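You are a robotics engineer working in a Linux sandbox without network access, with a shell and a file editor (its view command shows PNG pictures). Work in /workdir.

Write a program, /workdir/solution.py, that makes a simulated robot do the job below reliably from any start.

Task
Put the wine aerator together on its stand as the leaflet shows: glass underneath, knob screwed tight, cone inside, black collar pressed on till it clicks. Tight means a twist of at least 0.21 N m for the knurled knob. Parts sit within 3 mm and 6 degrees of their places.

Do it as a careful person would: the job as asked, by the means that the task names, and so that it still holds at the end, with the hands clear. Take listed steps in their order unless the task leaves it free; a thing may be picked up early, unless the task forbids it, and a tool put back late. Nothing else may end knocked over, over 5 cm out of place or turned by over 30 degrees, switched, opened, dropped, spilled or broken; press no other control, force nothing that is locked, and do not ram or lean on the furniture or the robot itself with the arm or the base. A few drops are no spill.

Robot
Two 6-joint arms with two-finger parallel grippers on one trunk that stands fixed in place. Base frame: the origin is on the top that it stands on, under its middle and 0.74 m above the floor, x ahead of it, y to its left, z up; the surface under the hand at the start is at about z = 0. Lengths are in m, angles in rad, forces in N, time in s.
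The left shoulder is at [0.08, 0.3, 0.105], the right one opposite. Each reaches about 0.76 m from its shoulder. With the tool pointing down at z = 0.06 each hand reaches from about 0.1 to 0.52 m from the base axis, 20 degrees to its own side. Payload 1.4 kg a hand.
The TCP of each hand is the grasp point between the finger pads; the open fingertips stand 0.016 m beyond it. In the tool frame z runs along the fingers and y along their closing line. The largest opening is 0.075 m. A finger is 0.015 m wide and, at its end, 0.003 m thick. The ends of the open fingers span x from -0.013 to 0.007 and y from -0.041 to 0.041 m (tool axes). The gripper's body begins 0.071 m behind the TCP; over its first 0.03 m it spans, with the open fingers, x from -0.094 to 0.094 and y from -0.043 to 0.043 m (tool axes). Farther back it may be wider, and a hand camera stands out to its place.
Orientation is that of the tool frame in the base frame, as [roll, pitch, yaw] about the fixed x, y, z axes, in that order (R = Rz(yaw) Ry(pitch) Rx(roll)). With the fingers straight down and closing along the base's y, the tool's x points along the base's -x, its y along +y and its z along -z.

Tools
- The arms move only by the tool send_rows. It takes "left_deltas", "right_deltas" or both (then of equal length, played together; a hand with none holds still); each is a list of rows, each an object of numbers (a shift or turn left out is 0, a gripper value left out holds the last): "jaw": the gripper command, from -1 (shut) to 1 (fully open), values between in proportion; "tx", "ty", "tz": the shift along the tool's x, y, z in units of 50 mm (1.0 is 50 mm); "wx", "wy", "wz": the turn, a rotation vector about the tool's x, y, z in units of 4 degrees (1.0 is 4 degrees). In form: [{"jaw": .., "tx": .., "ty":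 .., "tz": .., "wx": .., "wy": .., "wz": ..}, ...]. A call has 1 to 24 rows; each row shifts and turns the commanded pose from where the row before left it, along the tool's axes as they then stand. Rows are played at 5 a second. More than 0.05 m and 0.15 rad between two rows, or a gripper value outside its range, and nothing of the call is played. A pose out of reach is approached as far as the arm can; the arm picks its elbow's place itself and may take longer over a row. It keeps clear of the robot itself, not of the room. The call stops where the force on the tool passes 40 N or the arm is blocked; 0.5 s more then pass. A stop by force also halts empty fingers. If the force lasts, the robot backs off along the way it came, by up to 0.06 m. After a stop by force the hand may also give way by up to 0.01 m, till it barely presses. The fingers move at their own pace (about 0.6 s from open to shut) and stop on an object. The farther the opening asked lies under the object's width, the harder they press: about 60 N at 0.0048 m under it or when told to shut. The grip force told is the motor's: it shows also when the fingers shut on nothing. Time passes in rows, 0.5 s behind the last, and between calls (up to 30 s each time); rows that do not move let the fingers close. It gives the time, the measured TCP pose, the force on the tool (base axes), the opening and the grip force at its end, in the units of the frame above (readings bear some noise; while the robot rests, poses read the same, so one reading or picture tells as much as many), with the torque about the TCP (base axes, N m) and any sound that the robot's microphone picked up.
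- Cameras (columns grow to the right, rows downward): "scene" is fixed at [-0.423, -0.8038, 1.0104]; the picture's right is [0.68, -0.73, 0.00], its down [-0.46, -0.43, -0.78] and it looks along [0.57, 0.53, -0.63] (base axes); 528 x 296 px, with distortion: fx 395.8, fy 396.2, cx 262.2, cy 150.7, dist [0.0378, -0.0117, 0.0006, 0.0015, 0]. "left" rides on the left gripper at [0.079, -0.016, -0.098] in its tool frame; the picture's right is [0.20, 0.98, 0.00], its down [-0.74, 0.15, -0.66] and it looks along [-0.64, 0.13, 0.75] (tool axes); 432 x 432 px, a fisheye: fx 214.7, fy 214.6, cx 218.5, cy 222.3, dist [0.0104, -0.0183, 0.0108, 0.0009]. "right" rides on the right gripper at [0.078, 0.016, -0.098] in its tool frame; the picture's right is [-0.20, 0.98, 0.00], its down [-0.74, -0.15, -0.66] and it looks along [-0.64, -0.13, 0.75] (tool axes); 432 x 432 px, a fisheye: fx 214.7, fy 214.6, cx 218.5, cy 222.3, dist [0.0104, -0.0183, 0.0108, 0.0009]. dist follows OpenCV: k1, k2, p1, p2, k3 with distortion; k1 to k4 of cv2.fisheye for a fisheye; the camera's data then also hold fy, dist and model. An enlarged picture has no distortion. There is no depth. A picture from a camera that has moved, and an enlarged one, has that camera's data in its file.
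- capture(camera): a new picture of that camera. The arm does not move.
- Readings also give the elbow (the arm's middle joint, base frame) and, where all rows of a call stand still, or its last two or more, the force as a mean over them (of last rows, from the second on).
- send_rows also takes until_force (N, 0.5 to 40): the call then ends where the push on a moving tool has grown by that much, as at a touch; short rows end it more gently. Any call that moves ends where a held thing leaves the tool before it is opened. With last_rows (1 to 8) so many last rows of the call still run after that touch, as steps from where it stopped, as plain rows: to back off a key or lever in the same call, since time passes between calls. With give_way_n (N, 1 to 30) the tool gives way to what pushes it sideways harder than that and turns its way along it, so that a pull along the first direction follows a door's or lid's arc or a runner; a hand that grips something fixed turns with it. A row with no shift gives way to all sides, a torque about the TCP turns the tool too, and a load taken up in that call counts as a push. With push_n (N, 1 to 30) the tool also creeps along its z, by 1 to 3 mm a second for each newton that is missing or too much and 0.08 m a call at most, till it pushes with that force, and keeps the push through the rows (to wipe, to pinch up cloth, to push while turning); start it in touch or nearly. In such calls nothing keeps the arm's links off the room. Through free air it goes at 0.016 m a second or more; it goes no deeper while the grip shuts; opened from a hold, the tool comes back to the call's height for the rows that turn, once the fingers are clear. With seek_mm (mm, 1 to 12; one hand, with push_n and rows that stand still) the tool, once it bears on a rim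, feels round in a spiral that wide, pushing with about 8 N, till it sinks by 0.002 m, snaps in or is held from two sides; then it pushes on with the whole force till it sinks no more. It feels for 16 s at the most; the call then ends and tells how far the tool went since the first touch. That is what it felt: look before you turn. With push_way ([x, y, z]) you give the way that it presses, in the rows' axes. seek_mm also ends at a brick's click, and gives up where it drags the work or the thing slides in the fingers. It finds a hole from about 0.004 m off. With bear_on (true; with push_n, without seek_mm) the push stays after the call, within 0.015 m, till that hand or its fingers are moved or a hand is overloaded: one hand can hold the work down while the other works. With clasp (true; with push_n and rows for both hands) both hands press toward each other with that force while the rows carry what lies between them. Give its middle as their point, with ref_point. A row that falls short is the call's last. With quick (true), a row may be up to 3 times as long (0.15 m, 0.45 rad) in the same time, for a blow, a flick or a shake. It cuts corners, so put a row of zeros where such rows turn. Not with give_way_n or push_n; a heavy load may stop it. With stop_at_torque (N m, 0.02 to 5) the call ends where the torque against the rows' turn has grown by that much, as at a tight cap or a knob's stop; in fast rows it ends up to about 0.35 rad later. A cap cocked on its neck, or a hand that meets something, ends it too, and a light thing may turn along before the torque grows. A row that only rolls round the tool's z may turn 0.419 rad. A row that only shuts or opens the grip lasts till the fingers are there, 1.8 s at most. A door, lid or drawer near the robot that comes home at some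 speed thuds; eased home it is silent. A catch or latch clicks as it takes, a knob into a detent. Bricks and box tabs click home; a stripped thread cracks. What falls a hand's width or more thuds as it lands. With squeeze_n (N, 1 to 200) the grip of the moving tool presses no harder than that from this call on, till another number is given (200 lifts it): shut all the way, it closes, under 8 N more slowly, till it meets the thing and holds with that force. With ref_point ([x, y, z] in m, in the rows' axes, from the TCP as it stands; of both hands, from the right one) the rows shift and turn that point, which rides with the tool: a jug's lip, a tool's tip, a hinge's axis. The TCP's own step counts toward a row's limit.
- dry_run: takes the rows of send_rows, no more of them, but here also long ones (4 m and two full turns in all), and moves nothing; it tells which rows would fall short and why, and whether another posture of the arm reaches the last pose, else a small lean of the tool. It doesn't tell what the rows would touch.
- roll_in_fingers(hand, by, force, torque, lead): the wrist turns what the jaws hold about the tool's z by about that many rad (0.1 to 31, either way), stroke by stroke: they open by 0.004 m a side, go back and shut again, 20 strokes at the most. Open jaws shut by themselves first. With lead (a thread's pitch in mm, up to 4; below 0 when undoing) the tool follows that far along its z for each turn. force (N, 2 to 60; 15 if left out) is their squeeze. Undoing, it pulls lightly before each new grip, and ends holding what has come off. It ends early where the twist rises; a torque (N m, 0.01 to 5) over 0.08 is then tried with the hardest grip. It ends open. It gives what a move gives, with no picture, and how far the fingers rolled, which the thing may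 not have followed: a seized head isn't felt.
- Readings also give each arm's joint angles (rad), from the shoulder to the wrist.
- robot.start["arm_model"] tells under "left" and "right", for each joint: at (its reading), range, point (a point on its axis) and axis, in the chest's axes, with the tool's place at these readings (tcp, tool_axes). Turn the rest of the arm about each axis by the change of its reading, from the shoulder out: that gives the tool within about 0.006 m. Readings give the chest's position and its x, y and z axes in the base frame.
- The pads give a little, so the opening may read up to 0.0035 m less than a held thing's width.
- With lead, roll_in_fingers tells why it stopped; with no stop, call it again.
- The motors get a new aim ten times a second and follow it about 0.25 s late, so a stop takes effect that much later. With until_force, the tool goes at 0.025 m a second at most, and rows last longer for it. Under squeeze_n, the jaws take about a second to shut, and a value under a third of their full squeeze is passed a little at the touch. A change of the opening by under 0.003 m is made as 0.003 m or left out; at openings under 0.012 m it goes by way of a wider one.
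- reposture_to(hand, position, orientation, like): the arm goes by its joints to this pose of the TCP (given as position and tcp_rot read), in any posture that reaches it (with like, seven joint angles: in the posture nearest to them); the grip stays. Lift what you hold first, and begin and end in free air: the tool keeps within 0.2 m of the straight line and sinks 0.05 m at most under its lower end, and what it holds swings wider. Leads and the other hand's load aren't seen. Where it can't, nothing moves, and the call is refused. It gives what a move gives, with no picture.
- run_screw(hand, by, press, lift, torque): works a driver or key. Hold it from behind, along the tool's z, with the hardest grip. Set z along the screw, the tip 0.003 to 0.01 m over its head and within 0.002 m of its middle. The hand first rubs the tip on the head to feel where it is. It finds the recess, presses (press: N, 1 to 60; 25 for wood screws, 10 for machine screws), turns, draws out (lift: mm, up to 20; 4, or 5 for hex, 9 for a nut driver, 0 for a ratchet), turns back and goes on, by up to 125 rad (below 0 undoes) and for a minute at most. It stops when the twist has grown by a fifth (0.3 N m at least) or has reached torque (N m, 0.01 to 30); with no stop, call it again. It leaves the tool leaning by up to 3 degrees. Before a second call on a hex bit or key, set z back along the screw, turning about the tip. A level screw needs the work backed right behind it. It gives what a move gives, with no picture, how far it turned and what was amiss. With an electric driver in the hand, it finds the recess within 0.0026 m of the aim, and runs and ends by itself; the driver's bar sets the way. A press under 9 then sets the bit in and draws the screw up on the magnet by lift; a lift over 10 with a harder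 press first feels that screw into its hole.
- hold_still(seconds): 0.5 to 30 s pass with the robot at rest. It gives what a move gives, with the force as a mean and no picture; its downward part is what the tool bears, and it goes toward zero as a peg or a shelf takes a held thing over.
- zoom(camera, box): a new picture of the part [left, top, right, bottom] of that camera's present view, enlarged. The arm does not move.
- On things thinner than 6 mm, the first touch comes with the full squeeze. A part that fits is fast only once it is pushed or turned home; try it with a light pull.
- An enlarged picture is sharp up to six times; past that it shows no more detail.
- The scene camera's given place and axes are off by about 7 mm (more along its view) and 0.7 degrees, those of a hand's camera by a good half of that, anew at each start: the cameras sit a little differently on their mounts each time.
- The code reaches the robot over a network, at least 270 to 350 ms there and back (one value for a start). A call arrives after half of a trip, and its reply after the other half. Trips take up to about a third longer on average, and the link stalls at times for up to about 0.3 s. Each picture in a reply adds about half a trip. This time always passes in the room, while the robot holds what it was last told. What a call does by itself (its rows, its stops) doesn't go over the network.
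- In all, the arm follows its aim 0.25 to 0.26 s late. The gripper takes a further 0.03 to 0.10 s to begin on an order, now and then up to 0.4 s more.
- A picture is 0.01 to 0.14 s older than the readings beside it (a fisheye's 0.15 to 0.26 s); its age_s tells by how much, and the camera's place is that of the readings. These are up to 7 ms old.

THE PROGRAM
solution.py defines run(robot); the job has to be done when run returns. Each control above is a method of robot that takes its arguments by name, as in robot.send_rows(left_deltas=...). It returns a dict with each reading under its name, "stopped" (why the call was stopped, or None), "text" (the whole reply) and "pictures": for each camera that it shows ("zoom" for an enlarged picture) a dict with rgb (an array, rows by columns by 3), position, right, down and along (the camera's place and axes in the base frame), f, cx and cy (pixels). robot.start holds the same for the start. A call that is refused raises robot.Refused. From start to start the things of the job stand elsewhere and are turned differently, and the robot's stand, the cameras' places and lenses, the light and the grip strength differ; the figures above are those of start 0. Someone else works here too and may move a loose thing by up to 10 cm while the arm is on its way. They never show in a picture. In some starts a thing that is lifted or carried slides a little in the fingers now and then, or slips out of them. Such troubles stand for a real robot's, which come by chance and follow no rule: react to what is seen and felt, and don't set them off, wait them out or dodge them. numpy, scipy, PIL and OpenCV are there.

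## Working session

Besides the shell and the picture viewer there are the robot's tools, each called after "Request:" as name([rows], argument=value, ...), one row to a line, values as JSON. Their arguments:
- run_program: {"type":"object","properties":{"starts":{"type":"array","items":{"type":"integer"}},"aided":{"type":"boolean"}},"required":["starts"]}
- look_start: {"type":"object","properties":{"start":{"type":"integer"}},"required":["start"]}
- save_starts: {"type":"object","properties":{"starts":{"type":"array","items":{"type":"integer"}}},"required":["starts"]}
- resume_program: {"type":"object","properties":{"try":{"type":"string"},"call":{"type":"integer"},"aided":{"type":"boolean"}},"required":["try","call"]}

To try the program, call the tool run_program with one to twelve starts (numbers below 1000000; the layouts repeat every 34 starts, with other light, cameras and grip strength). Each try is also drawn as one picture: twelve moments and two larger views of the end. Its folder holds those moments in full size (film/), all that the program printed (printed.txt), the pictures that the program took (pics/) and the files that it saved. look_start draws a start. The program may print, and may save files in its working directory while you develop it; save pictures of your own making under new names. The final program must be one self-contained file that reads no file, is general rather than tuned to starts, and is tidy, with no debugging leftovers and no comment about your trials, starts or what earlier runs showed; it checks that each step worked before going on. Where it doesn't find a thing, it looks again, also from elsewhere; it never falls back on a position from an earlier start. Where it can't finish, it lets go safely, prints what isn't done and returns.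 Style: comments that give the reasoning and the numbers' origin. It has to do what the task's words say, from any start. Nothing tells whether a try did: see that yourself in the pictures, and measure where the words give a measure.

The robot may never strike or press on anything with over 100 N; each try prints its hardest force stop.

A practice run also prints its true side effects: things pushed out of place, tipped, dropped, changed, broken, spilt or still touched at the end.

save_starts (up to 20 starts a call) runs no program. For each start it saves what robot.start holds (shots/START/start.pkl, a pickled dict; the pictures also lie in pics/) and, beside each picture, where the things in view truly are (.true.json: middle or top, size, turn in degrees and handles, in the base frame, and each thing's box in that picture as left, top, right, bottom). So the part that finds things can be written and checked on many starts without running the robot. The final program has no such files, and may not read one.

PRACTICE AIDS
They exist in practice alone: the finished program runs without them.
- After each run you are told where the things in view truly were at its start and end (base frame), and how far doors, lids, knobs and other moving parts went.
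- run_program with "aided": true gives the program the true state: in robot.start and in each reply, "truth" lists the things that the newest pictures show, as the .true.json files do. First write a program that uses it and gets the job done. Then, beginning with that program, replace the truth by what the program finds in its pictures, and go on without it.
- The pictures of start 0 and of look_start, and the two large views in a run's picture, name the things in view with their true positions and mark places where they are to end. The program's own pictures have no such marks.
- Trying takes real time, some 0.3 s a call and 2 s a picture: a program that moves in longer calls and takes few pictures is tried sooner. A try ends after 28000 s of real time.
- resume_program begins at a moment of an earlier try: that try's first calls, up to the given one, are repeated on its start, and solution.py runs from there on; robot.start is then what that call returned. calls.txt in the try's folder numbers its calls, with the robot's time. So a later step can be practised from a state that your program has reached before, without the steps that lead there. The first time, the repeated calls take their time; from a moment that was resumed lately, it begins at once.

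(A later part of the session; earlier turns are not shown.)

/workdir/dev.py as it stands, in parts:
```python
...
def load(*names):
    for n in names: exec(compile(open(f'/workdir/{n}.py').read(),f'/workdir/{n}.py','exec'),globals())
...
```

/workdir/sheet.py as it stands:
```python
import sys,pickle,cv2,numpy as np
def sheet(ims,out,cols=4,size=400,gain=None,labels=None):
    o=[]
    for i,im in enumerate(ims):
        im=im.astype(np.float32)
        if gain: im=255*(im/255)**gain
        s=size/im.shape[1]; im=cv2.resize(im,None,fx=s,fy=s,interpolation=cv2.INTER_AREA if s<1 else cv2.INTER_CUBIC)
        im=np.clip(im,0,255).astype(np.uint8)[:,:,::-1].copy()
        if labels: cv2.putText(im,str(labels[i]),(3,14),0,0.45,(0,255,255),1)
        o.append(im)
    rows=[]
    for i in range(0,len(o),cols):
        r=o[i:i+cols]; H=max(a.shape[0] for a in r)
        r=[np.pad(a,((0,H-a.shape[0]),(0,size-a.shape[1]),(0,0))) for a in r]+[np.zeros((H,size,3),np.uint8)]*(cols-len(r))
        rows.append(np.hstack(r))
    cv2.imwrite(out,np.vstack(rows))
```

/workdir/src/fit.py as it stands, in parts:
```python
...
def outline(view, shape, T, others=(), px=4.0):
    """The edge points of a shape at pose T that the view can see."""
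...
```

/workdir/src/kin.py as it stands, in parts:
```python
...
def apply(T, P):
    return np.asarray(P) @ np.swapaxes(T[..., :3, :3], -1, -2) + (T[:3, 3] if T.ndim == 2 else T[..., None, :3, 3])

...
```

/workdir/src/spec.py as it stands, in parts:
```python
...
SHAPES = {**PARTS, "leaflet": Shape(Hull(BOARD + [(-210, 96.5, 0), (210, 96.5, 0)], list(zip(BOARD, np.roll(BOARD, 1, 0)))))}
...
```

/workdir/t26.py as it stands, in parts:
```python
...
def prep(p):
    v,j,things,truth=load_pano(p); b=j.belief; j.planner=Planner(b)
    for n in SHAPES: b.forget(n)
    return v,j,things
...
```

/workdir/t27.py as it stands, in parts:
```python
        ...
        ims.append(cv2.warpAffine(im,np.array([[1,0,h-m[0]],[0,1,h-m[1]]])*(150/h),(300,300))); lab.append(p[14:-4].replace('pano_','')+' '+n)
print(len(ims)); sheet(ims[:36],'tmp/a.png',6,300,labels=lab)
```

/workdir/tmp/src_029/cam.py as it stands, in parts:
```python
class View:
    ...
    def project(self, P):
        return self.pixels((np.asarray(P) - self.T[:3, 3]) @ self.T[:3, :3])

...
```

```bash
cd /workdir && export OMP_NUM_THREADS=1 OPENBLAS_NUM_THREADS=1; ulimit -v 2500000; grep -v 's$' tmp/o1.txt tmp/o2.txt | head; cat > t29.py <<'E'
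from dev import *
R=sum((pickle.load(open(f'tmp/s{k}.pkl','rb')) for k in range(2)),[])
for n in COLOURS:
  for cam in ('scene','hand'):
    rr=[r for r in R if r[1]==n and ('scene' in r[0])==(cam=='scene')]
    vis=[r for r in rr if r[2]>(.5 if n=='leaflet' else .8)]
    tq=np.array([max([x[3] for x in r[3] if x[4]],default=0) for r in vis])
    fq=sorted([(round(x[3],2),round(x[1],2),round(x[2],2),round(x[5],2)) for r in rr for x in r[3] if not x[4]],reverse=True)[:4]
    ts=np.array([max([x for x in r[3] if x[4]],key=lambda x:x[3])[1:3] for r in vis if any(x[4] for x in r[3])])
    print('%-8s %-5s'%(n,cam),len(vis),'q',np.percentile(tq,[0,10,25,50,90]).round(2),'share',np.percentile(ts[:,0],[0,10,50]).round(2),'sc',np.percentile(ts[:,1],[0,10,50]).round(2),'\n      false',[tuple(map(float,f)) for f in fq])
E
timeout 100 python t29.py
```

```text
leaflet  scene 18 q [0.41 0.48 0.53 0.58 0.76] share [0.68 0.74 0.86] sc [0.34 0.38 0.52] 
      false [(0.75, 0.92, 0.27, 0.32), (0.71, 0.67, 0.24, 0.33), (0.63, 0.85, 0.24, 0.41), (0.62, 0.68, 0.26, 0.47)]
leaflet  hand  5 q [0.48 0.49 0.49 0.55 0.62] share [0.83 0.84 0.87] sc [0.46 0.47 0.55] 
      false [(0.79, 0.62, 0.06, 0.24), (0.75, 0.54, 0.22, 0.4), (0.63, 0.85, 0.04, 0.39), (0.62, 0.59, 0.07, 0.42)]
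base     scene 16 q [0.15 0.22 0.34 0.41 0.47] share [0.57 0.67 0.73] sc [0.34 0.39 0.55] 
      false [(0.28, 0.68, 0.12, 0.51), (0.27, 0.9, 0.38, 1.0), (0.27, 0.52, 0.11, 0.8), (0.26, 0.83, 0.17, 1.0)]
base     hand  17 q [0.26 0.38 0.41 0.43 0.5 ] share [0.53 0.61 0.67] sc [0.17 0.25 0.33] 
      false [(0.3, 0.73, 0.17, 1.0), (0.3, 0.54, 0.23, 0.81), (0.28, 0.67, 0.11, 0.68), (0.27, 0.8, 0.22, 1.0)]
body     scene 15 q [0.08 0.12 0.21 0.34 0.43] share [0.67 0.88 0.93] sc [0.39 0.4  0.45] 
      false [(0.01, 0.6, 0.03, 1.0)]
body     hand  18 q [0.23 0.31 0.36 0.39 0.54] share [0.53 0.56 0.8 ] sc [0.04 0.04 0.08] 
      false [(0.11, 0.6, 0.07, 1.0), (0.09, 0.53, 0.04, 1.0), (0.08, 0.72, 0.09, 0.63), (0.07, 0.57, 0.1, 1.0)]
arm      scene 14 q [0.37 0.39 0.4  0.42 0.43] share [0.77 0.79 0.92] sc [0.21 0.23 0.25] 
      false [(0.37, 0.74, 0.16, 0.73), (0.36, 0.74, 0.15, 0.69), (0.34, 0.7, 0.18, 0.67), (0.32, 0.7, 0.15, 0.76)]
arm      hand  14 q [0.28 0.3  0.36 0.4  0.44] share [0.67 0.72 0.87] sc [0.17 0.21 0.25] 
      false [(0.36, 0.82, 0.15, 0.62), (0.29, 0.74, 0.14, 0.73), (0.28, 0.69, 0.14, 0.82), (0.28, 0.55, 0.06, 0.73)]
knob     scene 23 q [0.15 0.21 0.24 0.39 0.5 ] share [0.7  0.87 0.97] sc [0.3  0.36 0.42] 
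      false [(0.11, 0.61, 0.27, 1.0), (0.11, 0.53, 0.24, 1.0), (0.08, 0.63, 0.22, 1.0), (0.08, 0.6, 0.12, 1.0)]
knob     hand  17 q [0.08 0.25 0.28 0.38 0.45] share [0.53 0.87 1.  ] sc [0.17 0.27 0.34] 
      false [(0.15, 1.0, 0.26, 1.0), (0.11, 0.92, 0.09, 0.76), (0.1, 0.53, 0.12, 1.0), (0.09, 0.55, 0.12, 1.0)]
collar   scene 18 q [0.14 0.24 0.3  0.33 0.37] share [0.53 0.82 0.92] sc [0.12 0.34 0.38] 
      false [(0.18, 0.75, 0.15, 0.73), (0.08, 1.0, 0.1, 0.92), (0.08, 1.0, 0.07, 1.0), (0.08, 0.83, 0.07, 1.0)]
collar   hand  15 q [0.19 0.3  0.33 0.35 0.44] share [0.55 0.59 0.93] sc [0.01 0.06 0.26] 
      false [(0.19, 0.57, 0.03, 0.43), (0.14, 1.0, 0.09, 0.59), (0.13, 0.6, 0.17, 1.0), (0.12, 1.0, 0.13, 0.78)]
column   scene 13 q [0.   0.17 0.36 0.44 0.53] share [0.93 0.94 0.98] sc [0.2  0.21 0.24] 
      false [(0.48, 0.95, 0.25, 1.0), (0.46, 0.87, 0.23, 1.0), (0.45, 1.0, 0.23, 1.0), (0.42, 0.83, 0.27, 1.0)]
column   hand  13 q [0.   0.27 0.35 0.39 0.51] share [0.9  0.93 0.97] sc [0.21 0.22 0.24] 
      false [(0.47, 0.97, 0.22, 1.0), (0.47, 0.87, 0.25, 1.0), (0.45, 0.83, 0.25, 1.0), (0.44, 0.97, 0.22, 1.0)]
sieve    scene 20 q [0.06 0.13 0.3  0.36 0.47] share [0.87 0.96 1.  ] sc [0.27 0.27 0.31] 
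      false [(0.29, 1.0, 0.38, 1.0), (0.26, 1.0, 0.37, 1.0), (0.24, 1.0, 0.29, 1.0), (0.24, 0.97, 0.31, 1.0)]
sieve    hand  14 q [0.26 0.27 0.29 0.34 0.4 ] share [0.57 0.7  0.92] sc [0.09 0.17 0.26] 
      false [(0.29, 1.0, 0.22, 1.0), (0.26, 1.0, 0.2, 1.0), (0.25, 0.57, 0.01, 0.94), (0.23, 1.0, 0.18, 1.0)]
dish     scene 21 q [0.11 0.27 0.36 0.38 0.46] share [0.93 0.97 1.  ] sc [0.28 0.28 0.3 ] 
      false [(0.16, 1.0, 0.35, 1.0), (0.14, 1.0, 0.31, 1.0), (0.13, 0.74, 0.2, 0.97), (0.11, 0.52, 0.15, 0.94)]
dish     hand  21 q [0.17 0.21 0.25 0.32 0.44] share [0.73 0.9  0.97] sc [0.23 0.26 0.27] 
      false [(0.18, 1.0, 0.2, 0.81), (0.15, 0.78, 0.15, 0.8), (0.14, 1.0, 0.15, 0.64), (0.13, 0.9, 0.14, 0.94)]
cone     scene 17 q [0.15 0.28 0.31 0.33 0.37] share [0.7  0.86 0.97] sc [0.17 0.26 0.29] 
      false [(0.15, 1.0, 0.17, 1.0), (0.15, 0.7, 0.14, 0.87), (0.14, 0.73, 0.09, 1.0), (0.13, 0.93, 0.18, 1.0)]
cone     hand  14 q [0.25 0.26 0.27 0.28 0.31] share [0.57 0.58 0.93] sc [0.2  0.23 0.28] 
      false [(0.17, 1.0, 0.1, 0.66), (0.17, 0.67, 0.13, 0.8), (0.15, 1.0, 0.22, 1.0), (0.14, 0.79, 0.11, 0.83)]
glass    scene 18 q [0.17 0.2  0.31 0.36 0.44] share [0.97 0.97 1.  ] sc [0.16 0.22 0.27] 
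      false [(0.22, 1.0, 0.12, 0.87), (0.21, 0.77, 0.17, 1.0), (0.2, 1.0, 0.17, 1.0), (0.19, 0.93, 0.15, 0.82)]
glass    hand  21 q [0.17 0.2  0.25 0.33 0.36] share [0.87 0.97 1.  ] sc [0.09 0.11 0.17] 
      false [(0.2, 1.0, 0.13, 0.98), (0.18, 1.0, 0.13, 0.8), (0.18, 0.92, 0.13, 1.0), (0.17, 1.0, 0.12, 1.0)]
```

```bash
cd /workdir && export OMP_NUM_THREADS=1 OPENBLAS_NUM_THREADS=1; ulimit -v 2500000; cat > t30.py <<'E'
from t28 import *
R=sum((pickle.load(open(f'tmp/s{k}.pkl','rb')) for k in range(2)),[])
ims=[];lab=[]
for p,n,vis,c in R:
    if not c: continue
    tq=max([x[3]*x[5]**.5 for x in c if x[4]],default=0); fq=max([x[3]*x[5]**.5 for x in c if not x[4]],default=0)
    if n in('column','base','arm','leaflet') and tq>0: print(n,'%.2f/%.2f'%(tq,fq),end='  ') if tq<1.3*fq else 0
    if (vis>.8 and tq<.2) or (fq>.24 and fq>tq and n!='sieve'):
        v,j,things=prep(p); x=max(c,key=lambda x:x[3]*x[5]**.5); T=x[0] if fq>.24 else things[n]
        u=v.project(apply(T,SHAPES[n].skin)); m=(u.min(0)+u.max(0))/2; h=max(np.ptp(u,axis=0).max()*.75,40)
        k=130/h; im=cv2.warpAffine((255*(v.rgb/255)**.7).astype(np.uint8),np.array([[1,0,h-m[0]],[0,1,h-m[1]]])*k,(260,260),flags=cv2.INTER_CUBIC)
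        for q in (v.project(apply(x[0],outline(v,SHAPES[n],x[0],(),8/k)[:,:3]))-m+h)*k: cv2.circle(im,(int(q[0]),int(q[1])),1,(0,255,0),-1)
        ims.append(im); lab.append(p[14:-4].replace('pano_','')+' %s %.2f/%.2f'%(n[:4],tq,fq))
print(len(ims)); sheet(ims[:49],'tmp/a.png',7,260,labels=lab)
E
timeout 300 python t30.py
```

```text
leaflet 0.54/0.56  column 0.41/0.39  leaflet 0.45/0.48  leaflet 0.45/0.38  column 0.39/0.33  column 0.49/0.42  leaflet 0.36/0.36  column 0.43/0.38  leaflet 0.42/0.36  column 0.53/0.48  column 0.38/0.35  leaflet 0.48/0.52  column 0.57/0.45  leaflet 0.42/0.34  column 0.36/0.34  column 0.37/0.35  column 0.38/0.34  column 0.15/0.20  column 0.29/0.24  leaflet 0.42/0.36  column 0.39/0.36  column 0.26/0.23  leaflet 0.43/0.37  leaflet 0.33/0.31  arm 0.37/0.29  leaflet 0.48/0.44  column 0.50/0.44  leaflet 0.54/0.49  column 0.45/0.39  column 0.48/0.45  leaflet 0.48/0.56  column 0.51/0.47  column 0.51/0.46  leaflet 0.47/0.38  leaflet 0.22/0.19  leaflet 0.41/0.37  column 0.51/0.47  leaflet 0.30/0.41  leaflet 0.45/0.40  base 0.10/0.07  leaflet 0.38/0.38  column 0.43/0.40  63
```

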